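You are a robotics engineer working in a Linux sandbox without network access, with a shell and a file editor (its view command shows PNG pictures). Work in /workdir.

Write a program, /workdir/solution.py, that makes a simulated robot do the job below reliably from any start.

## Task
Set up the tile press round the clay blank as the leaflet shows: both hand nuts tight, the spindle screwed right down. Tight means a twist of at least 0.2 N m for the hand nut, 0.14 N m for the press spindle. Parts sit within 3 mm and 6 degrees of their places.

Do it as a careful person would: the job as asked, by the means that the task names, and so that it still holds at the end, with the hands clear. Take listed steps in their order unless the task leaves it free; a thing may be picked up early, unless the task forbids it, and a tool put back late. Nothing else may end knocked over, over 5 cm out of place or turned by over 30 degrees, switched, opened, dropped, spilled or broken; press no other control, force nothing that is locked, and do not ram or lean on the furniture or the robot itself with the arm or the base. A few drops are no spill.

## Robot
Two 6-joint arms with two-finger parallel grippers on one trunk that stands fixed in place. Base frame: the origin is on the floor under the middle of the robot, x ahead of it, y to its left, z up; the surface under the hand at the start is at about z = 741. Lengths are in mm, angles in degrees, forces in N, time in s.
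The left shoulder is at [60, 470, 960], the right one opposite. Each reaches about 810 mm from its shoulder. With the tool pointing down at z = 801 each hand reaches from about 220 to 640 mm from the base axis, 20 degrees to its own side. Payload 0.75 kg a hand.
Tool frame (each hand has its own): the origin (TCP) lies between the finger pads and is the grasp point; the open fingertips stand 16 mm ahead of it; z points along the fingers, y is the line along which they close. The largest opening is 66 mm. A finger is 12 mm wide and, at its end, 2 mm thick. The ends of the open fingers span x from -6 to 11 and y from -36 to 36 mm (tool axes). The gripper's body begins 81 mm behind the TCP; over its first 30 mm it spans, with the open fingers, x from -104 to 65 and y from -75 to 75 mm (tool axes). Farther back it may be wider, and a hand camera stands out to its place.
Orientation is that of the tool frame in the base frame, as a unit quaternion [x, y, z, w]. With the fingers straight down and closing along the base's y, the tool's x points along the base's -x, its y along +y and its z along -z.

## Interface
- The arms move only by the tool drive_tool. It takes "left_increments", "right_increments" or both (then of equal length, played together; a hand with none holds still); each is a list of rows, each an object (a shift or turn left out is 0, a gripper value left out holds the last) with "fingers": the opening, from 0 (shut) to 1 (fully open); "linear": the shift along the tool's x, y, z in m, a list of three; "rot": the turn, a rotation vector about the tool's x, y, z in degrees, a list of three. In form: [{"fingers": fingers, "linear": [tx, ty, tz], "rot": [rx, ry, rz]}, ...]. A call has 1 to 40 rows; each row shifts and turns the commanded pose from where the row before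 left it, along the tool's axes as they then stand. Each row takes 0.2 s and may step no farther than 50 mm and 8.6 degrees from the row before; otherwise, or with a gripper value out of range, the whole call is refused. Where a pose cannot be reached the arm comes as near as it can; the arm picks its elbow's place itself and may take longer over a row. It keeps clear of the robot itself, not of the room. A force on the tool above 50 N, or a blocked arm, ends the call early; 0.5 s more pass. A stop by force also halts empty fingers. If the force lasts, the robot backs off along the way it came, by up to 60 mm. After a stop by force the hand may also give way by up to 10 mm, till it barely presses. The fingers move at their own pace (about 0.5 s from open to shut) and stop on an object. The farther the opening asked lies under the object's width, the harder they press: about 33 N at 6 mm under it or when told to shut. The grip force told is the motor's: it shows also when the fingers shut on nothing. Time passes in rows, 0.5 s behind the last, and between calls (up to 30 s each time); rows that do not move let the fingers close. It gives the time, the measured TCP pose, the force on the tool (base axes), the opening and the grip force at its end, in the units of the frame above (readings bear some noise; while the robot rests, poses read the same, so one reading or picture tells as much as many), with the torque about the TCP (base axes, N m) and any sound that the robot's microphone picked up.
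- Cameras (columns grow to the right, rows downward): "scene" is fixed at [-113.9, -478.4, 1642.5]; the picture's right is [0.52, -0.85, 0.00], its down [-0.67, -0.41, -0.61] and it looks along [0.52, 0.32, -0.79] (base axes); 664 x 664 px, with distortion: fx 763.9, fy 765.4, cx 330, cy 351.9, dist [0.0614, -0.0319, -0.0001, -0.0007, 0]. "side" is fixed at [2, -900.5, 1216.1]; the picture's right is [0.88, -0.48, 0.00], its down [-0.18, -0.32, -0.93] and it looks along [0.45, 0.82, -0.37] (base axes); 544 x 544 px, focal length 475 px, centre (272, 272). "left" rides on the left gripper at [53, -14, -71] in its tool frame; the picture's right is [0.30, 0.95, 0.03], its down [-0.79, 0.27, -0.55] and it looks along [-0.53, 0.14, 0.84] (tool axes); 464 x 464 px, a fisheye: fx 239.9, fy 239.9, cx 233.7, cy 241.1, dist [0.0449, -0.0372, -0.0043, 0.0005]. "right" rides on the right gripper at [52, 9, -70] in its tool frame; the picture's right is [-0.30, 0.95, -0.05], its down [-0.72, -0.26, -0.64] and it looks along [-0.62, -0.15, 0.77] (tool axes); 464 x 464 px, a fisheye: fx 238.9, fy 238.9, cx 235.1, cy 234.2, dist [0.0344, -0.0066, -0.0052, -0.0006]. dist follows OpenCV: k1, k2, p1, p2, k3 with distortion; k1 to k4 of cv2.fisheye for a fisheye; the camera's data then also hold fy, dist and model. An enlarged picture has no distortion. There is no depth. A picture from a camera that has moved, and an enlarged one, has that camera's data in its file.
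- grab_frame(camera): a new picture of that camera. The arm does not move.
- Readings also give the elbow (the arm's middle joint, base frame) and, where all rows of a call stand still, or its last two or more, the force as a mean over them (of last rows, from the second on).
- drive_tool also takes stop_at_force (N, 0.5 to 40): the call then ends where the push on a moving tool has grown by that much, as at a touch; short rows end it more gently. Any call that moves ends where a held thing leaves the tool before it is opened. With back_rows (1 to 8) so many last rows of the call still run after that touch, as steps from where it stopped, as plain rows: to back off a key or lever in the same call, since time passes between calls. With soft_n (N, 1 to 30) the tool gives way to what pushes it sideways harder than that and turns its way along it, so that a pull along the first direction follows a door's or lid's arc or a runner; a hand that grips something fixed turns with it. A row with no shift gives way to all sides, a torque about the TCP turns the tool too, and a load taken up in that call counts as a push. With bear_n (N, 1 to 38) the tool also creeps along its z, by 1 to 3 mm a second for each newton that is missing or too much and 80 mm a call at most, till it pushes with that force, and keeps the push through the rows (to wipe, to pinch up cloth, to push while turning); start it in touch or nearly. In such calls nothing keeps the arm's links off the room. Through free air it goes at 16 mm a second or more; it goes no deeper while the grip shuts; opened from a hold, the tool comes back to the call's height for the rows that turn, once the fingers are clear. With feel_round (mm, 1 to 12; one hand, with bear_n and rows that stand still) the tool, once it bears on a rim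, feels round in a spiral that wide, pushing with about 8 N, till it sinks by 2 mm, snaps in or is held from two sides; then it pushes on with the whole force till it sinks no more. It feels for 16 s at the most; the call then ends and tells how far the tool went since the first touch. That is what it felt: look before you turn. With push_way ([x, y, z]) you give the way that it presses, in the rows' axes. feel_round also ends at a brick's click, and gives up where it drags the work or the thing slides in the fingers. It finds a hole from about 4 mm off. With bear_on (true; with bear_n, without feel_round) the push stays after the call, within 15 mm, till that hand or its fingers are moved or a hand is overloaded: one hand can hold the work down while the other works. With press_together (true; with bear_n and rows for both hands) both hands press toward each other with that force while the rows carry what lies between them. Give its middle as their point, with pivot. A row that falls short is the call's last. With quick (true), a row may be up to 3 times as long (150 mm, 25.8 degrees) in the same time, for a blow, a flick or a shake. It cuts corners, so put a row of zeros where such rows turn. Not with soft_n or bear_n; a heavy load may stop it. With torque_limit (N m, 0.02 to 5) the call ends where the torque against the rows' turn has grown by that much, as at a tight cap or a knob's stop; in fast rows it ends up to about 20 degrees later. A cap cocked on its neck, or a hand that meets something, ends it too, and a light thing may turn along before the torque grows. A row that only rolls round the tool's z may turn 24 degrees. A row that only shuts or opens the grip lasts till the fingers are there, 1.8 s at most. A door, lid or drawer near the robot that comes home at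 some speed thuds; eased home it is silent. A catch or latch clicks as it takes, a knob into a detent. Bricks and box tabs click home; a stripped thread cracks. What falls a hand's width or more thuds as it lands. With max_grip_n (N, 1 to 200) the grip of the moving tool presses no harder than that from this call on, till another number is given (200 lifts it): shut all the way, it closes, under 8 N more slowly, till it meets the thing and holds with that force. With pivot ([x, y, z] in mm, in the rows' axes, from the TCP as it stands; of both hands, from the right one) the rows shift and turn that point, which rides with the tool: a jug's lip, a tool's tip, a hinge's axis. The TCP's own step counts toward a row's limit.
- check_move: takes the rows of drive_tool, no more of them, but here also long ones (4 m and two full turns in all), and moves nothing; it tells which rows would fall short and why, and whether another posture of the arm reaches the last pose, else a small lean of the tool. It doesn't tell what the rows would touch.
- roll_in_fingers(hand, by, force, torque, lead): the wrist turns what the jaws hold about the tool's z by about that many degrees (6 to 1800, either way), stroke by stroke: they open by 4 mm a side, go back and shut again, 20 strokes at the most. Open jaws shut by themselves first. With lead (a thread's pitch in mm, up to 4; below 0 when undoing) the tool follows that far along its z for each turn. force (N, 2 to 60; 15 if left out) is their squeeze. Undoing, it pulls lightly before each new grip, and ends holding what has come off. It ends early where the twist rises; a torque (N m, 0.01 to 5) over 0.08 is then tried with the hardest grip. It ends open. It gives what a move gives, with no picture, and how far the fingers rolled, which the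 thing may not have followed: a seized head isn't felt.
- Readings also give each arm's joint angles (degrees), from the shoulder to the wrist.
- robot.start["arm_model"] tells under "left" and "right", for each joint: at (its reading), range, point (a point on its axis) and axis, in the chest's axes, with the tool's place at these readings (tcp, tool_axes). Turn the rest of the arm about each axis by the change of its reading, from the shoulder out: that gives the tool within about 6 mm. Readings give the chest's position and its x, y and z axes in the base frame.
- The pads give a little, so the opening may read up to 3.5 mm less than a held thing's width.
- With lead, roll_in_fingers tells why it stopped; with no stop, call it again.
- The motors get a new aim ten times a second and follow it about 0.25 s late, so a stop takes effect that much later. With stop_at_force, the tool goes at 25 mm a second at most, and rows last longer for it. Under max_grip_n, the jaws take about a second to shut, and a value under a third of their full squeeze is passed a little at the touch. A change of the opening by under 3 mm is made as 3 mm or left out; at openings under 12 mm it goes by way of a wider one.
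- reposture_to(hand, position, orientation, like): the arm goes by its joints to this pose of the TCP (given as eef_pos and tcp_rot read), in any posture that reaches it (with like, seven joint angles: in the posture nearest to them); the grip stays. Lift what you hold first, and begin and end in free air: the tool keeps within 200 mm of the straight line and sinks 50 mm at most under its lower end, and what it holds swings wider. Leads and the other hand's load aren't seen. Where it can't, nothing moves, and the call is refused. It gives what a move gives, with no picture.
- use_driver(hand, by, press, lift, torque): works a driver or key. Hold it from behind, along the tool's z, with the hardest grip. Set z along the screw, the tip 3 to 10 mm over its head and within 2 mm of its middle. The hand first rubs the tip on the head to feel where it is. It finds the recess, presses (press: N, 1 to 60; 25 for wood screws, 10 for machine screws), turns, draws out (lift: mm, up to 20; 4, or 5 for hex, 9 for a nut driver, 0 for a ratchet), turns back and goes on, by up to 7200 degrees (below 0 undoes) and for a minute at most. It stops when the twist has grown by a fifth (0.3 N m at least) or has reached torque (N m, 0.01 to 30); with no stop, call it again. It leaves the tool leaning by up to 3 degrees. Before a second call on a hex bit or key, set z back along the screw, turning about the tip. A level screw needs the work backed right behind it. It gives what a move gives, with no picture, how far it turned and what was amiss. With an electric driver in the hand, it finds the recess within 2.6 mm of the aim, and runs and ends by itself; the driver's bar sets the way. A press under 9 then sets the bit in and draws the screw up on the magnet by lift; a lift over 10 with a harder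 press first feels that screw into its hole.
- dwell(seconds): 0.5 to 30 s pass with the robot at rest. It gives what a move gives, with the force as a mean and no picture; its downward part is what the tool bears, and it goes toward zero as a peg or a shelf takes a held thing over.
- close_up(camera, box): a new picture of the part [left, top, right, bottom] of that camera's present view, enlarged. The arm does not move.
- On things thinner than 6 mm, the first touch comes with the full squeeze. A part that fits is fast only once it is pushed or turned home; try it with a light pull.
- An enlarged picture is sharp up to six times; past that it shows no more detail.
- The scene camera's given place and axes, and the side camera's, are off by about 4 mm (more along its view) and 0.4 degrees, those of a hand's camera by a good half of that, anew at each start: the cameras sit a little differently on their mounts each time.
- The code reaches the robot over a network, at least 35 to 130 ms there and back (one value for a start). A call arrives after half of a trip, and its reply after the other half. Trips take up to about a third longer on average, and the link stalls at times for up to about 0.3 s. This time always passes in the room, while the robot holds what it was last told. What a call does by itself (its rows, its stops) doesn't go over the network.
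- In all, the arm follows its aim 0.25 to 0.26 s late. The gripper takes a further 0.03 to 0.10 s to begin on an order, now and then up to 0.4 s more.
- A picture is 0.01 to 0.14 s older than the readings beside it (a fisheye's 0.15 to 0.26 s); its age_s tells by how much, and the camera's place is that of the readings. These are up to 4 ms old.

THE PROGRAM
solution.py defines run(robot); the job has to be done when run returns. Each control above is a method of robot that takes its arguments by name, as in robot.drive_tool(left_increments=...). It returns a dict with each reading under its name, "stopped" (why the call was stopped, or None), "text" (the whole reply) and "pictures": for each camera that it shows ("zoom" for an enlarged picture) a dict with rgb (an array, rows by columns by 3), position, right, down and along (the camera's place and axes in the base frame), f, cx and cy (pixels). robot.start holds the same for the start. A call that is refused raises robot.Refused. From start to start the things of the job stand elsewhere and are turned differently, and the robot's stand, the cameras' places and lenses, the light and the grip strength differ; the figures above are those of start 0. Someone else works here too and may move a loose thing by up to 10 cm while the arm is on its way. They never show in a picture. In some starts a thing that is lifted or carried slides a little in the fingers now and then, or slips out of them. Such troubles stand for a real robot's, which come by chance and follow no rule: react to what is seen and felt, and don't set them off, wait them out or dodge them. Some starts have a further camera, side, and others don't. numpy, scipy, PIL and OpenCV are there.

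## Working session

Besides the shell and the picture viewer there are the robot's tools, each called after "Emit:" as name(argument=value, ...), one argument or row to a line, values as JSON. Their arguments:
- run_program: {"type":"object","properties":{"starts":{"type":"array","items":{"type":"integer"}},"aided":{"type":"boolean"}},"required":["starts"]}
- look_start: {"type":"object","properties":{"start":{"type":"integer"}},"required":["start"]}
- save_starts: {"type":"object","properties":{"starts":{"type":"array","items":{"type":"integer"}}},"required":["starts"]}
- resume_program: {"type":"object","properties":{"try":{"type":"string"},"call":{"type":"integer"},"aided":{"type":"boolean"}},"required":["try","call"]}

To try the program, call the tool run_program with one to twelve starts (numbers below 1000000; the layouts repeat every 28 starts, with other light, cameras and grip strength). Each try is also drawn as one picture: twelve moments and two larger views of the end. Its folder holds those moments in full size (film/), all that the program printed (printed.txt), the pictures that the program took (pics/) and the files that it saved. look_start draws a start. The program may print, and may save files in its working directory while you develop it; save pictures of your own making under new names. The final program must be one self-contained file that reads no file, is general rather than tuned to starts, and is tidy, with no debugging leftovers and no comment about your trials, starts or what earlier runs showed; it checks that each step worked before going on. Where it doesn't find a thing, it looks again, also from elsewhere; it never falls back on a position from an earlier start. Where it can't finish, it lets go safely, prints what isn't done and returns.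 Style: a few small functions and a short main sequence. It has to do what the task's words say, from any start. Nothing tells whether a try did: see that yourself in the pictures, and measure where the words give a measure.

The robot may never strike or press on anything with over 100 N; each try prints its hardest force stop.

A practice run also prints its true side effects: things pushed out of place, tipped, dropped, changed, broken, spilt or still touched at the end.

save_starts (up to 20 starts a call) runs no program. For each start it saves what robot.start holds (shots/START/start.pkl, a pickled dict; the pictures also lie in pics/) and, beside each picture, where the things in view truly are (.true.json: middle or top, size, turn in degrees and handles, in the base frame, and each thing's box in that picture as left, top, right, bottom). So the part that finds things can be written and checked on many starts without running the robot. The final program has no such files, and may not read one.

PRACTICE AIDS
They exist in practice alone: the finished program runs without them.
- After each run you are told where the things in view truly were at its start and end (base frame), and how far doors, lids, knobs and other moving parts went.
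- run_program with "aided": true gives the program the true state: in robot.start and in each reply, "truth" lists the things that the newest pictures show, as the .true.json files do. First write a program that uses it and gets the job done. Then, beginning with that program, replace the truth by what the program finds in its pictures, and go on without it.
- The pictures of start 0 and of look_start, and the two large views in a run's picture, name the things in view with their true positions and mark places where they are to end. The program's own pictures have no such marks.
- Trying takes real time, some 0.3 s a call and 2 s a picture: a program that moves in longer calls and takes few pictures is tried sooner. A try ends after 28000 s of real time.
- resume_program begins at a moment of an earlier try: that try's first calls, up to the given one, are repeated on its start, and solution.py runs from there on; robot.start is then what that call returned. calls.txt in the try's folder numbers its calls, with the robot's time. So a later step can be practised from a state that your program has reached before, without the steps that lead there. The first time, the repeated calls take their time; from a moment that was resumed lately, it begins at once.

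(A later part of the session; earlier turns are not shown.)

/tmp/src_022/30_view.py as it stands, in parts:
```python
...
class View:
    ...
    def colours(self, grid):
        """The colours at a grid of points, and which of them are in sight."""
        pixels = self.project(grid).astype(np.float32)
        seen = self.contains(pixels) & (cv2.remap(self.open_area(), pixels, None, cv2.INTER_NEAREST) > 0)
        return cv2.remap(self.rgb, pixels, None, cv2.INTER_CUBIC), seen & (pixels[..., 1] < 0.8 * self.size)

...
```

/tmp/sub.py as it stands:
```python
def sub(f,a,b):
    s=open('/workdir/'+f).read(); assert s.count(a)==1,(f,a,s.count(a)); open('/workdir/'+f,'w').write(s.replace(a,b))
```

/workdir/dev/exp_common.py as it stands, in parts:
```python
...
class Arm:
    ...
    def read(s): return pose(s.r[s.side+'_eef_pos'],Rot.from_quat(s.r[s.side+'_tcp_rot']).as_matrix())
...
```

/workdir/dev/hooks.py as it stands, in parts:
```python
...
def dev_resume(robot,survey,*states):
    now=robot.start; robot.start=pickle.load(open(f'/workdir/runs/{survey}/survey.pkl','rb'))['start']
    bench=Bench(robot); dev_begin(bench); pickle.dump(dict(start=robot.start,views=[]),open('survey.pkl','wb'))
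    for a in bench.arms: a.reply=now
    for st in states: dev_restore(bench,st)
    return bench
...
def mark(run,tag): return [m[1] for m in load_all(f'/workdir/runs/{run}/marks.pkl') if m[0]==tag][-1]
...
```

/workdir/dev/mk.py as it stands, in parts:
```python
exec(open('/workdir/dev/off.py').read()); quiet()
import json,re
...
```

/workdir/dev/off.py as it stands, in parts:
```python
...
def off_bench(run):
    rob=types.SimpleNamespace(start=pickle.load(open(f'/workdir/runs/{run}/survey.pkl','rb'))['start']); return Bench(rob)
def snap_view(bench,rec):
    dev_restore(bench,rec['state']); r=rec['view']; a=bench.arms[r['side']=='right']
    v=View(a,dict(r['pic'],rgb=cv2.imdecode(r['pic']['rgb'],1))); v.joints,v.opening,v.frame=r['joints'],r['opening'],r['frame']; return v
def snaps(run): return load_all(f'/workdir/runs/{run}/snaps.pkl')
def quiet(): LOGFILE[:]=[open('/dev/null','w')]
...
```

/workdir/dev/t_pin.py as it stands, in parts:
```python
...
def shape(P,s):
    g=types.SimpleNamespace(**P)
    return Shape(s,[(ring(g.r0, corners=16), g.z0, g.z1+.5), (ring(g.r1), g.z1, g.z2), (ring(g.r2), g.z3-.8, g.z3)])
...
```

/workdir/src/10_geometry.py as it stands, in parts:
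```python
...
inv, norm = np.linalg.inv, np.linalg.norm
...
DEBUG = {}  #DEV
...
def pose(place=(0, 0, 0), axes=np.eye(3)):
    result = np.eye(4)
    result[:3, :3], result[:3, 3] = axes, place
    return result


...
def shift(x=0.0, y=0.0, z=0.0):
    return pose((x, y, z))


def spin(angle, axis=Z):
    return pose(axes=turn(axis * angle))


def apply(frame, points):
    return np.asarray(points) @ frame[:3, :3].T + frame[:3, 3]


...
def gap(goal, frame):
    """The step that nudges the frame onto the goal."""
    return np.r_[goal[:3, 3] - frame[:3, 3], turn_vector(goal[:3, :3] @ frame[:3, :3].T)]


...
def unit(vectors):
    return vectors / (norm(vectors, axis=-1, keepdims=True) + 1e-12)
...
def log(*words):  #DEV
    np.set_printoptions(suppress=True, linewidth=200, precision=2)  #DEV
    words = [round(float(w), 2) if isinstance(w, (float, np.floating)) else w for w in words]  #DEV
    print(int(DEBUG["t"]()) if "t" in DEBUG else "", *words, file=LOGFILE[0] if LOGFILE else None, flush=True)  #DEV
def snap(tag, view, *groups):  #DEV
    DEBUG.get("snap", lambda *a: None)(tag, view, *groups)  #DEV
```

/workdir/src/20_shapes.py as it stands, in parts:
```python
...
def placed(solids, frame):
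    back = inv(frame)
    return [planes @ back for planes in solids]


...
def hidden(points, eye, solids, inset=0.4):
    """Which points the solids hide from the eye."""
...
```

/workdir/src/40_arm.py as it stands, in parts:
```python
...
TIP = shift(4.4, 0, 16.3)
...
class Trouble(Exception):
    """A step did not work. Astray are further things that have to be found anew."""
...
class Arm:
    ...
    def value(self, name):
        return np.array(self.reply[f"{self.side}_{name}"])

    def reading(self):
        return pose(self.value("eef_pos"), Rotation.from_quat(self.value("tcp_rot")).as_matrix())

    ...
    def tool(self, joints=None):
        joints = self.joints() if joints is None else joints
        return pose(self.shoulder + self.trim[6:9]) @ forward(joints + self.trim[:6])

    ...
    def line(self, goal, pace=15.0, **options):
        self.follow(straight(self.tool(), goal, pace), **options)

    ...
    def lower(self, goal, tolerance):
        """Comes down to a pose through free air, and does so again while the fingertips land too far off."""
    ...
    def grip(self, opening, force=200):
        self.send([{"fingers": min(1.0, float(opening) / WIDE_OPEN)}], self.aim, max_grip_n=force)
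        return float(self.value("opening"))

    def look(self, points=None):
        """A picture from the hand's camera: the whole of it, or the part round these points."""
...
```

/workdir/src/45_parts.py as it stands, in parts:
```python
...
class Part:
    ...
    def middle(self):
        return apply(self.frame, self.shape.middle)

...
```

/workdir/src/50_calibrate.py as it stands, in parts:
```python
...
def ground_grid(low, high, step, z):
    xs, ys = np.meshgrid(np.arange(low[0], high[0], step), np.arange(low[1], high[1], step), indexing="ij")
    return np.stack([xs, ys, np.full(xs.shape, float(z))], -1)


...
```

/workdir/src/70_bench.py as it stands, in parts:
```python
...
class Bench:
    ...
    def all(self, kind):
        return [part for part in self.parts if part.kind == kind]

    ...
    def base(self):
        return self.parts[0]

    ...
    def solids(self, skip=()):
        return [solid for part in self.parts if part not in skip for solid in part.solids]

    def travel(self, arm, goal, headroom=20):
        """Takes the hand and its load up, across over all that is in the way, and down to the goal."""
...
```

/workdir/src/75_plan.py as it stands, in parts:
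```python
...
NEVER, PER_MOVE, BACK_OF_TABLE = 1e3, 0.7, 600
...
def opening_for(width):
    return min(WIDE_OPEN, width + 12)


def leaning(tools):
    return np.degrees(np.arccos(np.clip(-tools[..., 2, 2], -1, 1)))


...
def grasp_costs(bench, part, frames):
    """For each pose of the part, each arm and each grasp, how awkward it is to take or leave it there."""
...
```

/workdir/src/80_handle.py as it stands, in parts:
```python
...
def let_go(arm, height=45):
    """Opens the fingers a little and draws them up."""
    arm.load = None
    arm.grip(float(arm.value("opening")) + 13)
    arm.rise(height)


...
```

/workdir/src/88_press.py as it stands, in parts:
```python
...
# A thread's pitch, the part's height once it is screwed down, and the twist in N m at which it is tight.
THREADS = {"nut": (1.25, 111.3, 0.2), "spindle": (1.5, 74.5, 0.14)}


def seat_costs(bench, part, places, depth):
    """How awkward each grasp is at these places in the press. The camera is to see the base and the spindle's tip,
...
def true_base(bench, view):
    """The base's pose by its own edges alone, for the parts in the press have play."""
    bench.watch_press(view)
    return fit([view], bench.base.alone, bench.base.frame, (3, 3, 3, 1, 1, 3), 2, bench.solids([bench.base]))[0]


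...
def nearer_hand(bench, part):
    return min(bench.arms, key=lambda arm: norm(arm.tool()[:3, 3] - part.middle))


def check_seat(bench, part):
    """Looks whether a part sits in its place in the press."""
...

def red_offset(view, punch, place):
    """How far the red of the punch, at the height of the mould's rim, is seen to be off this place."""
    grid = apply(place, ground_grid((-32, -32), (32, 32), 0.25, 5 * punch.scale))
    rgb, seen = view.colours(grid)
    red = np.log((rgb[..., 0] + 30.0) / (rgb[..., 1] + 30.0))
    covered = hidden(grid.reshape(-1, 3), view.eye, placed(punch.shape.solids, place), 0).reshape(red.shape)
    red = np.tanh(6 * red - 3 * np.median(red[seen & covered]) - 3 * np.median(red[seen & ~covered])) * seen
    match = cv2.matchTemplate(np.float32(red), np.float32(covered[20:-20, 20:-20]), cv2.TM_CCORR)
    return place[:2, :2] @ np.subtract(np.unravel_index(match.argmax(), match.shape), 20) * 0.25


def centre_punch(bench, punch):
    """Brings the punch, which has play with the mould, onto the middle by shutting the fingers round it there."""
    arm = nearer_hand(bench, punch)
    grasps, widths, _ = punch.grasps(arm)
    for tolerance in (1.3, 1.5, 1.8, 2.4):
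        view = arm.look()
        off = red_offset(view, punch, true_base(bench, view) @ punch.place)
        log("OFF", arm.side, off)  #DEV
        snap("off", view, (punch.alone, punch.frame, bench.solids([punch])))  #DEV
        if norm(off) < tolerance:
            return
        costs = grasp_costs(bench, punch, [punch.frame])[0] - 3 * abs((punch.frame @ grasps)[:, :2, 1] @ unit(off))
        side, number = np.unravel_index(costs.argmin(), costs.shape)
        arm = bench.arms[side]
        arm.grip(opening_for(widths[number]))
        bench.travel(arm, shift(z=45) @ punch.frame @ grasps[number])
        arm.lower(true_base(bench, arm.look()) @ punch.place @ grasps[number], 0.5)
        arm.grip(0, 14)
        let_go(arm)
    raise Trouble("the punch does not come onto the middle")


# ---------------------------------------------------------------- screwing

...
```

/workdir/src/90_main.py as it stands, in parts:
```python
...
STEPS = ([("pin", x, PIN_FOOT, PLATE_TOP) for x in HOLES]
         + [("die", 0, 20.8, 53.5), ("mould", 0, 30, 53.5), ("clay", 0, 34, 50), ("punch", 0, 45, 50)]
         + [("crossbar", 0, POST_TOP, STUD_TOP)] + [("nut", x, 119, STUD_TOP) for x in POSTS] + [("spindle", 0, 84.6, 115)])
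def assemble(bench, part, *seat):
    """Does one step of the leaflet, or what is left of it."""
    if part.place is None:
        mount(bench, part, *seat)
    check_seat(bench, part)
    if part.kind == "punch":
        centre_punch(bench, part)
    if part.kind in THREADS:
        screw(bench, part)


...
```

```bash
cd /workdir; cp src/88_press.py old/88_press_059.py; python - <<'E'
exec(open('dev/sub.py').read())
s=open('src/88_press.py').read()
a=s.index('def red_offset'); b=s.index('# ---------------------------------------------------------------- screwing')
s=s[:a]+'''def red_offset(bench, view, part):
    """How far the red of the clay or the punch is seen to be off its place."""
    place, (level, haze) = true_base(bench, view) @ part.place, REDS[part.kind]
    grid = apply(place, ground_grid((-32, -32), (32, 32), 0.25, level * part.scale))
    rgb, seen = view.colours(grid)
    red = np.log((rgb[..., 0] + haze) / (rgb[..., 1] + haze))
    covered = hidden(grid.reshape(-1, 3), view.eye, placed(part.shape.solids, place), 0).reshape(red.shape)
    red -= np.median(red[seen & ~covered])
    red = np.tanh(5 * (red / np.median(red[seen & covered]) - 0.55)) * seen
    match = cv2.matchTemplate(np.float32(red), np.float32(covered[20:-20, 20:-20]), cv2.TM_CCORR)
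    snap("off", view, (part.alone, part.frame, bench.solids([part])))  #DEV
    return place[:2, :2] @ np.subtract(np.unravel_index(match.argmax(), match.shape), 20) * 0.25


def shut_round(bench, part, way):
    """Shuts a hand round a part in the press, at the part's true place and as nearly along this way as it can."""
    grasps, widths, firm = part.grasps(bench.arms[0])
    costs = grasp_costs(bench, part, [part.frame])[0] + NEVER * ~firm - 3 * abs((part.frame @ grasps)[:, :2, 1] @ way)
    side, number = np.unravel_index(costs.argmin(), costs.shape)
    log("shut round", part.kind, costs.min(), side, leaning(grasps[number]))  #DEV
    arm = bench.arms[side]
    arm.grip(opening_for(widths[number]))
    bench.travel(arm, shift(z=45) @ part.frame @ grasps[number])
    arm.lower(true_base(bench, arm.look()) @ part.place @ grasps[number], 0.5)
    arm.grip(0, 14)
    return arm


def centre(bench, part):
    """Brings the clay or the punch, which have play, onto the middle. The clay is pushed there with the mould's wall."""
    arm, clay = nearer_hand(bench, part), part.kind == "clay"
    for tolerance in (1.7, 1.9, 2.2, 2.6) if clay else (1.3, 1.5, 1.8, 2.4):
        off = red_offset(bench, arm.look(), part)
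        log("OFF", part.kind, arm.side, off)  #DEV
        DEBUG["truth"](bench, arm, "clay", "base", "mould", "die")  #DEV
        tolerance *= not (clay and DEBUG.pop("force", 0))  #DEV
        if norm(off) < tolerance:
            return
        arm = shut_round(bench, bench.all("mould")[0] if clay else part, unit(off))
        if clay:
            start = arm.tool()
            arm.line(shift(*-5 * unit(off)) @ start, 1)
            log("pushed", gap(arm.tool() @ TIP, start @ TIP), arm.value("ft_force"), arm.value("opening"))  #DEV
            DEBUG["truth"](bench, arm, "clay", "base", "mould", "die")  #DEV
            arm.line(start, 1)
            log("back", gap(arm.tool() @ TIP, start @ TIP), arm.value("ft_force"))  #DEV
        let_go(arm)
    raise Trouble(f"the {part.kind} does not come onto the middle")


'''+s[b:]
open('src/88_press.py','w').write(s)
sub('src/88_press.py','''"spindle": (1.5, 74.5, 0.14)}
''','''"spindle": (1.5, 74.5, 0.14)}
# The height on a part at which its red is sought, and a haze to add to the picture: the more, the less dark red counts.
REDS = {"clay": (10.8, 1000.0), "punch": (5, 30.0)}
''')
sub('src/90_main.py','''    if part.kind == "punch":
        centre_punch(bench, part)''','''    if part.kind in REDS:
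        centre(bench, part)''')
E
cat > /tmp/tq.py <<'E'
exec(open('/workdir/dev/off.py').read()); quiet(); new=red_offset
import re
s=open('old/88_press_059.py').read(); exec(s[s.index('def red_offset'):s.index('def centre_punch')]); D=[]
for f in sorted(glob.glob('runs/05[23]*/snaps.pkl')):
    run=f.split('/')[1]; b=off_bench(run)
    for r in snaps(run):
        if r['tag']=='off':
            v=snap_view(b,r); p=b.all('punch')[0]; o=red_offset(v,p,true_base(b,v)@p.place); v=snap_view(b,r); D.append(norm(o-new(b,v,b.all('punch')[0])))
print(np.round(D,2))
E
python /tmp/tq.py
cat > dev/x_227.py <<'E'
def run(robot):
    name='059_start227'
    bench=dev_resume(robot,name,mark(name,'survey'))
    for a in bench.arms: a.aim=a.reading()
    bench.base.frame=shift(385.4,-190.3,bench.table)@spin(42)
    for kind,x,z,_ in STEPS[:5]:
        p=next(p for p in bench.all(kind) if p.place is None); p.nests['taken from']=p.frame
        p.place=pose(bench.scale*(X*x+Z*z)); p.frame=bench.base.frame@p.place
    bench.parts=[q for q in bench.parts if q.place is not None or q.kind in('base','pin holder','spindle holder')]
    try:
        check_seat(bench,p); centre(bench,p)
        for _ in range(3):
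            DEBUG['force']=1; centre(bench,p)
    except Exception: log(traceback.format_exc()); print(traceback.format_exc()[-400:])
E
dev/build.sh dev/hooks.py dev/x_227.py
```

```text
[0.   0.   0.   0.   0.   0.   0.   0.   0.   0.25 0.   0.   0.   0.   0.   0.   0.   0.   0.   0.   0.   0.25 0.   0.   0.   0.   0.   0.   0.25]
```

Emit:
resume_program(
  try="059_start227",
  call=436,
  aided=true,
)

```text
start 227: the program ran to its end; ended at 833 s after 67 calls; force stops 0; side effects: none; picture: runs/062_start227/film.png
truly, at the start (base frame, mm): press base middle [555.0, -120.0, 795.0], turned -96.0 degrees; guide pin middle [291.0, 84.0, 762.0], turned -90.0 degrees; guide pin middle [291.0, 46.0, 762.0], turned -90.0 degrees; flower die middle [529.0, 296.0, 742.0], turned 129.0 degrees; tile mould middle [525.0, 63.0, 745.0], turned 100.0 degrees; clay blank middle [443.0, 156.0, 741.0], turned 9.0 degrees; square punch middle [375.0, -147.0, 749.0], turned -99.0 degrees; press crossbar middle [345.0, -21.0, 744.0], turned 169.0 degrees; hand nut middle [373.0, -309.0, 743.0], turned -158.0 degrees; hand nut middle [292.0, -273.0, 743.0], turned 108.0 degrees; press spindle middle [456.0, -324.0, 751.0], turned -104.0 degrees; pin holder middle [291.0, 65.0, 745.0], turned -90.0 degrees; spindle holder middle [538.0, -291.0, 754.0], turned -134.0 degrees; leaflet middle [760.0, 68.0, 878.0], turned -84.0 degrees
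truly, at the end (base frame, mm): press base middle [382.0, -189.0, 795.0], turned -134.0 degrees; guide pin middle [355.0, -215.0, 765.0], turned 80.0 degrees; guide pin middle [406.0, -163.0, 765.0], turned -100.0 degrees; flower die middle [381.0, -189.0, 763.0], turned -134.0 degrees; tile mould middle [379.0, -189.0, 774.0], turned 46.0 degrees; clay blank middle [380.0, -188.0, 774.0], turned -44.0 degrees; square punch middle [395.0, 30.0, 749.0], turned -30.0 degrees; press crossbar middle [410.0, 203.0, 744.0], turned -90.0 degrees; hand nut middle [373.0, -309.0, 743.0], turned -158.0 degrees; hand nut middle [292.0, -273.0, 743.0], turned 108.0 degrees; press spindle middle [456.0, -324.0, 751.0], turned -104.0 degrees; spindle holder middle [538.0, -291.0, 754.0], turned -134.0 degrees; pin holder middle [291.0, 66.0, 745.0], turned -90.0 degrees; folded orange t-shirt middle [436.0, 509.0, 765.0]; folded orange t-shirt middle [428.0, 507.0, 745.0]; leaflet middle [760.0, 68.0, 878.0], turned -84.0 degrees
```

```bash
cd /workdir; cp old/final_059.py solution.py; r=$(ls -d runs/06*_start227 | tail -1); grep -v "snap\|lower\|locate" $r/log.txt | sed 's/\].*{}/]/' | tr -s ' ' | awk '/TRUTH/{printf " | %s %s%s",$4,$5,$6;next}{printf "\n%s",$0}' | cut -c1-220; echo
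```

```text
753 mounted clay 0.81 [-1.63 -0.53 3.91 0.13 -0.73 2.19]
753 OFF clay right [0.38 1.41]
753 OFF clay right [0.2 1.23]
753 shut round mould -1.71 1 0.0
768 pushed [-0.53 -1.35 0.58 0.37 -0.36 0.13] [ 5.2 5.7 -4.5] 53.0
769 back [-0.29 -0.91 0.11 -0.19 0.18 -0.21] [-1.5 -1.5 0.5]
773 OFF clay right [ 0.93 -1.92]
773 shut round mould -2.71 1 0.0
787 pushed [ 0.83 2.09 -0.1 -0.15 0.08 -0.35] [-3.2 -4.3 3. ] 53.0
788 back [ 1. 0.3 0. 0. 0. -0.1] [ 4.3 3. -1.9]
792 OFF clay right [ 1.1 -1.39]
792 OFF clay right [ 1.1 -1.39]
792 shut round mould -2.87 1 0.0
806 pushed [-0.09 0.41 -0.01 0.03 -0.1 -0.36] [ 1.1 -1.5 9.2] 53.0
806 back [-0.09 0.41 -0.01 0.03 -0.1 -0.36] [-1.1 0.3 6.5]
811 OFF clay right [ 0.91 -0.86]
811 OFF clay right [ 0.91 -0.86]
811 shut round mould -2.9 1 0.0
827 pushed [-0.09 0.27 -0.02 -0.07 -0.14 -0.26] [2.7 0.6 7.9] 53.0
828 back [-0.1 0.38 -0.22 -0.07 -0.14 -0.36] [ 1.5 0.2 10.6]
832 OFF clay right [-1.61 0.84]
```

```bash
cd /workdir && cat src/88_press.py && cat src/90_main.py && diff old/88_press_059.py src/88_press.py; cat dev/x_227.py
```

```text
# ---------------------------------------------------------------- putting parts into the press

CLAY_DROP, AMPLE_TWIST, FULL_TWIST = 13.7, 0.34, 0.4
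# A thread's pitch, the part's height once it is screwed down, and the twist in N m at which it is tight.
THREADS = {"nut": (1.25, 111.3, 0.2), "spindle": (1.5, 74.5, 0.14)}
# The height on a part at which its red is sought, and a haze to add to the picture: the more, the less dark red counts.
REDS = {"clay": (10.8, 1000.0), "punch": (5, 30.0)}


def seat_costs(bench, part, places, depth):
    """How awkward each grasp is at these places in the press. The camera is to see the base and the spindle's tip,
    the punch wants an upright hand, and the elbow is to stay bent: a stretched arm jerks."""
    grasps, _, firm = part.grasps(bench.arms[0])
    tools = places[:, None] @ grasps
    outward = np.maximum(tools[:, None, :, 0, 0] * np.sign(places[0, 0, 3]), 0)
    aslant = abs(np.degrees(np.arcsin(grasps[:, 2, 0])) + 22) * (part.kind == "spindle")
    aslant += np.maximum(leaning(grasps) - 22, 0) * (part.kind == "punch")
    above = (bench.base.frame @ shift(z=depth + 10) @ tools).reshape(-1, 4, 4)
    elbows = np.stack([arm.solve(above)[:, 2].reshape(len(places), -1) for arm in bench.arms], 1)
    strains = np.interp(elbows, (30, 45, 60), (3, 0.8, 0)) + np.interp(aslant, (0, 35, 90), (0, 3.5, 22))
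    return grasp_costs(bench, part, bench.base.frame @ places) + NEVER * ~firm + 0.3 * outward + strains


def press_home(bench, arm, place, depth, gently):
    """Lets the load down into its fit; where it lands on the rim, feels round for the fit, unless it is to be done gently.
    The crossbar is also swayed, for one end may be on its stud before the other. Tells whether the load went in."""
    home, sway = min(3.5, 0.3 * depth), [(12, {"seconds": 7, "sway": 2.5})] * (arm.load.kind == "crossbar")
    for reach, options in [(0, {"seconds": depth / 13 + 1.6})] + [*sway, (12, {"feel_round": 4}), *sway] * (not gently):
        arm.bear(3.5 if gently else 5, **options)
        log("felt", options, gap(inv(bench.base.frame) @ arm.tool() @ arm.hold, place), arm.value("ft_force"), DEBUG["said"](arm))  #DEV
        bench.locate(arm.look(), bench.base, reach)
        miss = gap(inv(bench.base.frame) @ arm.tool() @ arm.hold, place)
        log("seen", miss)  #DEV
        if miss[2] < home and norm(miss[:2]) < 8:
            return True
        home = np.clip(miss[2] - 2, home, 4.5)
    return False


def true_base(bench, view):
    """The base's pose by its own edges alone, for the parts in the press have play."""
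    bench.watch_press(view)
    return fit([view], bench.base.alone, bench.base.frame, (3, 3, 3, 1, 1, 3), 2, bench.solids([bench.base]))[0]


def sight(bench, arm, above):
    """Comes to this pose above the press and measures the load against it. The crossbar is held aside for that, since
    it would hide the base."""
    long = arm.load.kind == "crossbar"
    bench.travel(arm, above @ shift(y=45 * arm.sign * long))
    if not measure_hold(arm):
        raise Trouble(f"the {arm.load.kind} has shifted in the fingers")
    if long:
        bench.note(bench.base, true_base(bench, arm.look()))
    else:
        bench.watch_press(arm.look())


def insert(bench, arm, place, depth):
    """Brings the load down to its place in the press, through a fit that begins depth above it.
    It aims a little short, since the soft arm stretches as it presses; the last attempts aim to either side.
    The punch is tried gently at first, so as not to shove the mould and the clay off their middle.
    A crossbar that has not gone in is levelled as it is drawn off, or it would wedge."""
    def goal(height):
        return bench.base.frame @ shift(z=height) @ place @ inv(arm.hold)

    inward = unit((arm.shoulder - goal(0)[:3, 3]) * [1, 1, 0])
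    for short in (0.7, 0, 3.3, -2.7):
        sight(bench, arm, goal(depth + 25))
        arm.lower(pose(short * inward) @ goal(depth + 6), 0.7)
        log("lined", depth, gap(inv(bench.base.frame) @ arm.tool() @ arm.hold, place), arm.value("ft_force"))  #DEV
        if arm.load.kind == "clay":
            fingertips = apply(goal(0), arm.hand_points(40))[:, 2].min()
            return arm.line(goal(bench.all("mould")[0].points[:, 2].max() + 2 - fingertips), 4)
        if press_home(bench, arm, place, depth, arm.load.kind == "punch" and abs(short) < 1):
            return
        if arm.load.kind == "crossbar" and measure_hold(arm):
            arm.line(goal(depth + 3), 1.5)
        arm.rise(goal(depth + 25)[2, 3] - arm.tool()[2, 3], 5)
    raise Trouble(f"the {arm.load.kind} does not go in")


def handier_way(bench, pin):
    """The pose of a pin with that end for its top from which a hand can take it more easily."""
    ways = [pin.frame, pin.frame @ pose(2 * pin.shape.middle) @ spin(180, Y)]
    costs = grasp_costs(bench, pin, ways) + np.interp(leaning(pin.grasps(bench.arms[0])[0]), (45, 60, 65), (0, 0.5, 4))
    return ways[costs.min((1, 2)).argmin()]


def mount(bench, part, x, z, entry):
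    """Puts a part in its place in the press. The fingers can't follow the clay into the mould: it slides the last bit."""
    seats = pose(bench.scale * (X * x + Z * z)) @ np.array(part.twins)
    drop = bench.scale * CLAY_DROP * (part.kind == "clay")
    places, depth = shift(z=drop) @ seats, bench.scale * (entry - z) - drop
    fell_in, goal = norm(apply(bench.base.frame @ seats[0], part.shape.middle) - part.middle) < 6, 0
    if part.kind == "pin" and tilt(part.frame) > 30:
        part.frame = handier_way(bench, part)
    if not fell_in:
        arm, goal = fetch(bench, part, bench.base.frame @ places, seat_costs(bench, part, places, depth))
        against_post = pose(bench.scale * (X * x + Z * entry)) @ spin(36 * np.sign(x), Y)
        part.berths = [seats[goal]] + [against_post] * (part.kind == "pin")
        insert(bench, arm, places[goal], depth)
        let_go(arm)
    part.place, part.frame = seats[goal], bench.base.frame @ seats[goal]


def nearer_hand(bench, part):
    return min(bench.arms, key=lambda arm: norm(arm.tool()[:3, 3] - part.middle))


def check_seat(bench, part):
    """Looks whether a part sits in its place in the press."""
    view = nearer_hand(bench, part).look()
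    bench.locate(view, bench.base, 6)
    frame, score = fit([view], part.alone, part.frame, (2, 2, 3, 2, 2, 10), 3, bench.solids([part]))
    log("mounted", part.kind, score, gap(frame, part.frame))  #DEV
    snap("mounted", view, (part.alone, frame, bench.solids([part])))  #DEV
    if score < 0.5 * SURE or norm(gap(frame, part.frame)[:2]) > 4:
        part.place = None
        raise Trouble(f"the {part.kind} does not sit in its place")


def red_offset(bench, view, part):
    """How far the red of the clay or the punch is seen to be off its place."""
    place, (level, haze) = true_base(bench, view) @ part.place, REDS[part.kind]
    grid = apply(place, ground_grid((-32, -32), (32, 32), 0.25, level * part.scale))
    rgb, seen = view.colours(grid)
    red = np.log((rgb[..., 0] + haze) / (rgb[..., 1] + haze))
    covered = hidden(grid.reshape(-1, 3), view.eye, placed(part.shape.solids, place), 0).reshape(red.shape)
    red -= np.median(red[seen & ~covered])
    red = np.tanh(5 * (red / np.median(red[seen & covered]) - 0.55)) * seen
    match = cv2.matchTemplate(np.float32(red), np.float32(covered[20:-20, 20:-20]), cv2.TM_CCORR)
    snap("off", view, (part.alone, part.frame, bench.solids([part])))  #DEV
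    return place[:2, :2] @ np.subtract(np.unravel_index(match.argmax(), match.shape), 20) * 0.25


def shut_round(bench, part, way):
    """Shuts a hand round a part in the press, at the part's true place and as nearly along this way as it can."""
    grasps, widths, firm = part.grasps(bench.arms[0])
    costs = grasp_costs(bench, part, [part.frame])[0] + NEVER * ~firm - 3 * abs((part.frame @ grasps)[:, :2, 1] @ way)
    side, number = np.unravel_index(costs.argmin(), costs.shape)
    log("shut round", part.kind, costs.min(), side, leaning(grasps[number]))  #DEV
    arm = bench.arms[side]
    arm.grip(opening_for(widths[number]))
    bench.travel(arm, shift(z=45) @ part.frame @ grasps[number])
    arm.lower(true_base(bench, arm.look()) @ part.place @ grasps[number], 0.5)
    arm.grip(0, 14)
    return arm


def centre(bench, part):
    """Brings the clay or the punch, which have play, onto the middle. The clay is pushed there with the mould's wall."""
    arm, clay = nearer_hand(bench, part), part.kind == "clay"
    for tolerance in (1.7, 1.9, 2.2, 2.6) if clay else (1.3, 1.5, 1.8, 2.4):
        off = red_offset(bench, arm.look(), part)
        log("OFF", part.kind, arm.side, off)  #DEV
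        DEBUG["truth"](bench, arm, "clay", "base", "mould", "die")  #DEV
        tolerance *= not (clay and DEBUG.pop("force", 0))  #DEV
        if norm(off) < tolerance:
            return
        arm = shut_round(bench, bench.all("mould")[0] if clay else part, unit(off))
        if clay:
            start = arm.tool()
            arm.line(shift(*-5 * unit(off)) @ start, 1)
            log("pushed", gap(arm.tool() @ TIP, start @ TIP), arm.value("ft_force"), arm.value("opening"))  #DEV
            DEBUG["truth"](bench, arm, "clay", "base", "mould", "die")  #DEV
            arm.line(start, 1)
            log("back", gap(arm.tool() @ TIP, start @ TIP), arm.value("ft_force"))  #DEV
        let_go(arm)
    raise Trouble(f"the {part.kind} does not come onto the middle")


# ---------------------------------------------------------------- screwing

def wound_back(arm, part):
    """The upright grasp on a nut or knob that leaves the wrist the longest stroke."""
    grasp = shift(z=GRIPS[part.kind][0][1] * part.scale) @ DOWN @ shift(-0.5, 0, -TIP[2, 3])
    return min((twin @ grasp for twin in part.twins), key=lambda way: (arm.solve(part.frame @ way)[5] - LOW_STOP[5] - 25) % 360)


def take_knob(bench, arm, part):
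    """Winds the wrist back and sets the open fingers round a nut or knob on its thread."""
    grasp = wound_back(arm, part)
    arm.roll(arm.solve(part.frame @ grasp)[5] - arm.joints()[5])
    view = arm.look()
    bench.watch_press(view, 0)
    frame = fit([view], part.alone, part.frame, (1, 1, 1, 0.3, 0.3, 15), 3)[0]
    log("knob", gap(frame, part.frame), "hand", gap(arm.tool(), frame @ grasp))  #DEV
    snap("knob", view, (part.alone, frame, []))  #DEV
    if norm(gap(frame @ grasp, arm.tool())[:3] * [1, 1, 0.7]) > 2:
        arm.lower(frame @ grasp, 1.8)


def stroke(arm):
    """Turns what is between the fingers: lightly while it runs free, then firmly and step by step, till the twist is
    full or falls off as the fingers slip. Gives the highest twist felt."""
    if arm.grip(0, 14) < 15:
        raise Trouble("the fingers hold nothing to turn")
    if arm.roll(HIGH_STOP[5] - 8 - arm.joints()[5], torque_limit=0.12):
        return 0.0
    log("stop", arm.joints()[5], arm.value("wrist_torque"), DEBUG["said"](arm))  #DEV
    arm.grip(0)
    twists = [0.0]
    while max(twists) < FULL_TWIST and len(twists) < 12 and arm.joints()[5] < HIGH_STOP[5] - 3:
        arm.roll(3)
        twists.append(arm.value("wrist_torque")[2])
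        if max(twists) - twists[-1] > np.clip(AMPLE_TWIST - max(twists), 0, 0.1):
            break
    log("twists", np.array(twists), arm.value("opening"), DEBUG["said"](arm))  #DEV
    return max(twists)


def screw(bench, part):
    """Turns a nut or the spindle down its thread till it is tight."""
    pitch, seat, tight = THREADS[part.kind]
    arm = min(bench.arms, key=lambda arm: norm(arm.shoulder - part.middle))
    opening, twist = GRIPS[part.kind][0][3] * part.scale + 15, 0.0
    arm.grip(opening)
    bench.travel(arm, shift(z=30) @ part.frame @ wound_back(arm, part))
    bench.watch_press(arm.look())
    for _ in range(15):
        take_knob(bench, arm, part)
        before, earlier = arm.joints()[5], twist
        twist = stroke(arm)
        turned, left = arm.joints()[5] - before, part.place[2, 3] - seat * part.scale
        log("stroke", turned, left, twist, arm.value("wrist_torque"), arm.value("ft_force"), arm.value("opening"))  #DEV
        part.place = shift(z=-min(pitch * turned / 360, left)) @ part.place @ spin(-turned)
        part.frame = bench.base.frame @ part.place
        arm.grip(opening)
        if left < 4 and (twist > AMPLE_TWIST or min(twist, earlier) > tight + 0.07):
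            return arm.rise(35)
    raise Trouble(f"the {part.kind} does not get tight")


# ---------------------------------------------------------------- the job

# The leaflet's steps: the part, its place along the base, its height there, and the height at which its fit begins.
STEPS = ([("pin", x, PIN_FOOT, PLATE_TOP) for x in HOLES]
         + [("die", 0, 20.8, 53.5), ("mould", 0, 30, 53.5), ("clay", 0, 34, 50), ("punch", 0, 45, 50)]
         + [("crossbar", 0, POST_TOP, STUD_TOP)] + [("nut", x, 119, STUD_TOP) for x in POSTS] + [("spindle", 0, 84.6, 115)])


def assemble(bench, part, *seat):
    """Does one step of the leaflet, or what is left of it."""
    if part.place is None:
        mount(bench, part, *seat)
    check_seat(bench, part)
    if part.kind in REDS:
        centre(bench, part)
    if part.kind in THREADS:
        screw(bench, part)


def run(robot):
    bench, steps = Bench(robot), list(STEPS)
    DEBUG.get("begin", lambda b: None)(bench)  #DEV
    try:
        bench.survey()
        DEBUG["mark"](bench, "survey")  #DEV
        bring_base_within_reach(bench)
        while steps:
            kind, *seat = steps[0]
            DEBUG["mark"](bench, f"step {len(STEPS) - len(steps)} {kind}")  #DEV
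            persist(assemble, bench, next(part for part in bench.all(kind) if part.place is None), *seat)
            steps.pop(0)
        print("The press is set up.")
    except (Trouble, Lost, ValueError, robot.Refused) as trouble:
        print(f"Given up, as {trouble}. Not done: {', '.join(step[0] for step in steps)}.")
        log("GIVEN UP", __import__("traceback").format_exc())  #DEV
    for arm in sorted(bench.arms, key=lambda arm: arm.tool()[2, 3]):
        with suppress(Trouble, robot.Refused):
            empty_hand(bench, arm)
            bench.travel(arm, arm.rest_pose())
7a8,9
> # The height on a part at which its red is sought, and a haze to add to the picture: the more, the less dark red counts.
> REDS = {"clay": (10.8, 1000.0), "punch": (5, 30.0)}
123,125c125,128
< def red_offset(view, punch, place):
<     """How far the red of the punch, at the height of the mould's rim, is seen to be off this place."""
<     grid = apply(place, ground_grid((-32, -32), (32, 32), 0.25, 5 * punch.scale))
---
> def red_offset(bench, view, part):
>     """How far the red of the clay or the punch is seen to be off its place."""
>     place, (level, haze) = true_base(bench, view) @ part.place, REDS[part.kind]
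>     grid = apply(place, ground_grid((-32, -32), (32, 32), 0.25, level * part.scale))
127,129c130,133
<     red = np.log((rgb[..., 0] + 30.0) / (rgb[..., 1] + 30.0))
<     covered = hidden(grid.reshape(-1, 3), view.eye, placed(punch.shape.solids, place), 0).reshape(red.shape)
<     red = np.tanh(6 * red - 3 * np.median(red[seen & covered]) - 3 * np.median(red[seen & ~covered])) * seen
---
>     red = np.log((rgb[..., 0] + haze) / (rgb[..., 1] + haze))
>     covered = hidden(grid.reshape(-1, 3), view.eye, placed(part.shape.solids, place), 0).reshape(red.shape)
>     red -= np.median(red[seen & ~covered])
>     red = np.tanh(5 * (red / np.median(red[seen & covered]) - 0.55)) * seen
130a135
>     snap("off", view, (part.alone, part.frame, bench.solids([part])))  #DEV
134,142c139,160
< def centre_punch(bench, punch):
<     """Brings the punch, which has play with the mould, onto the middle by shutting the fingers round it there."""
<     arm = nearer_hand(bench, punch)
<     grasps, widths, _ = punch.grasps(arm)
<     for tolerance in (1.3, 1.5, 1.8, 2.4):
<         view = arm.look()
<         off = red_offset(view, punch, true_base(bench, view) @ punch.place)
<         log("OFF", arm.side, off)  #DEV
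<         snap("off", view, (punch.alone, punch.frame, bench.solids([punch])))  #DEV
---
> def shut_round(bench, part, way):
>     """Shuts a hand round a part in the press, at the part's true place and as nearly along this way as it can."""
>     grasps, widths, firm = part.grasps(bench.arms[0])
>     costs = grasp_costs(bench, part, [part.frame])[0] + NEVER * ~firm - 3 * abs((part.frame @ grasps)[:, :2, 1] @ way)
>     side, number = np.unravel_index(costs.argmin(), costs.shape)
>     log("shut round", part.kind, costs.min(), side, leaning(grasps[number]))  #DEV
>     arm = bench.arms[side]
>     arm.grip(opening_for(widths[number]))
>     bench.travel(arm, shift(z=45) @ part.frame @ grasps[number])
>     arm.lower(true_base(bench, arm.look()) @ part.place @ grasps[number], 0.5)
>     arm.grip(0, 14)
>     return arm
> 
> 
> def centre(bench, part):
>     """Brings the clay or the punch, which have play, onto the middle. The clay is pushed there with the mould's wall."""
>     arm, clay = nearer_hand(bench, part), part.kind == "clay"
>     for tolerance in (1.7, 1.9, 2.2, 2.6) if clay else (1.3, 1.5, 1.8, 2.4):
>         off = red_offset(bench, arm.look(), part)
>         log("OFF", part.kind, arm.side, off)  #DEV
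>         DEBUG["truth"](bench, arm, "clay", "base", "mould", "die")  #DEV
>         tolerance *= not (clay and DEBUG.pop("force", 0))  #DEV
145,151c163,170
<         costs = grasp_costs(bench, punch, [punch.frame])[0] - 3 * abs((punch.frame @ grasps)[:, :2, 1] @ unit(off))
<         side, number = np.unravel_index(costs.argmin(), costs.shape)
<         arm = bench.arms[side]
<         arm.grip(opening_for(widths[number]))
<         bench.travel(arm, shift(z=45) @ punch.frame @ grasps[number])
<         arm.lower(true_base(bench, arm.look()) @ punch.place @ grasps[number], 0.5)
<         arm.grip(0, 14)
---
>         arm = shut_round(bench, bench.all("mould")[0] if clay else part, unit(off))
>         if clay:
>             start = arm.tool()
>             arm.line(shift(*-5 * unit(off)) @ start, 1)
>             log("pushed", gap(arm.tool() @ TIP, start @ TIP), arm.value("ft_force"), arm.value("opening"))  #DEV
>             DEBUG["truth"](bench, arm, "clay", "base", "mould", "die")  #DEV
>             arm.line(start, 1)
>             log("back", gap(arm.tool() @ TIP, start @ TIP), arm.value("ft_force"))  #DEV
153c172
<     raise Trouble("the punch does not come onto the middle")
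---
>     raise Trouble(f"the {part.kind} does not come onto the middle")
def run(robot):
    name='059_start227'
    bench=dev_resume(robot,name,mark(name,'survey'))
    for a in bench.arms: a.aim=a.reading()
    bench.base.frame=shift(385.4,-190.3,bench.table)@spin(42)
    for kind,x,z,_ in STEPS[:5]:
        p=next(p for p in bench.all(kind) if p.place is None); p.nests['taken from']=p.frame
        p.place=pose(bench.scale*(X*x+Z*z)); p.frame=bench.base.frame@p.place
    bench.parts=[q for q in bench.parts if q.place is not None or q.kind in('base','pin holder','spindle holder')]
    try:
        check_seat(bench,p); centre(bench,p)
        for _ in range(3):
            DEBUG['force']=1; centre(bench,p)
    except Exception: log(traceback.format_exc()); print(traceback.format_exc()[-400:])
```

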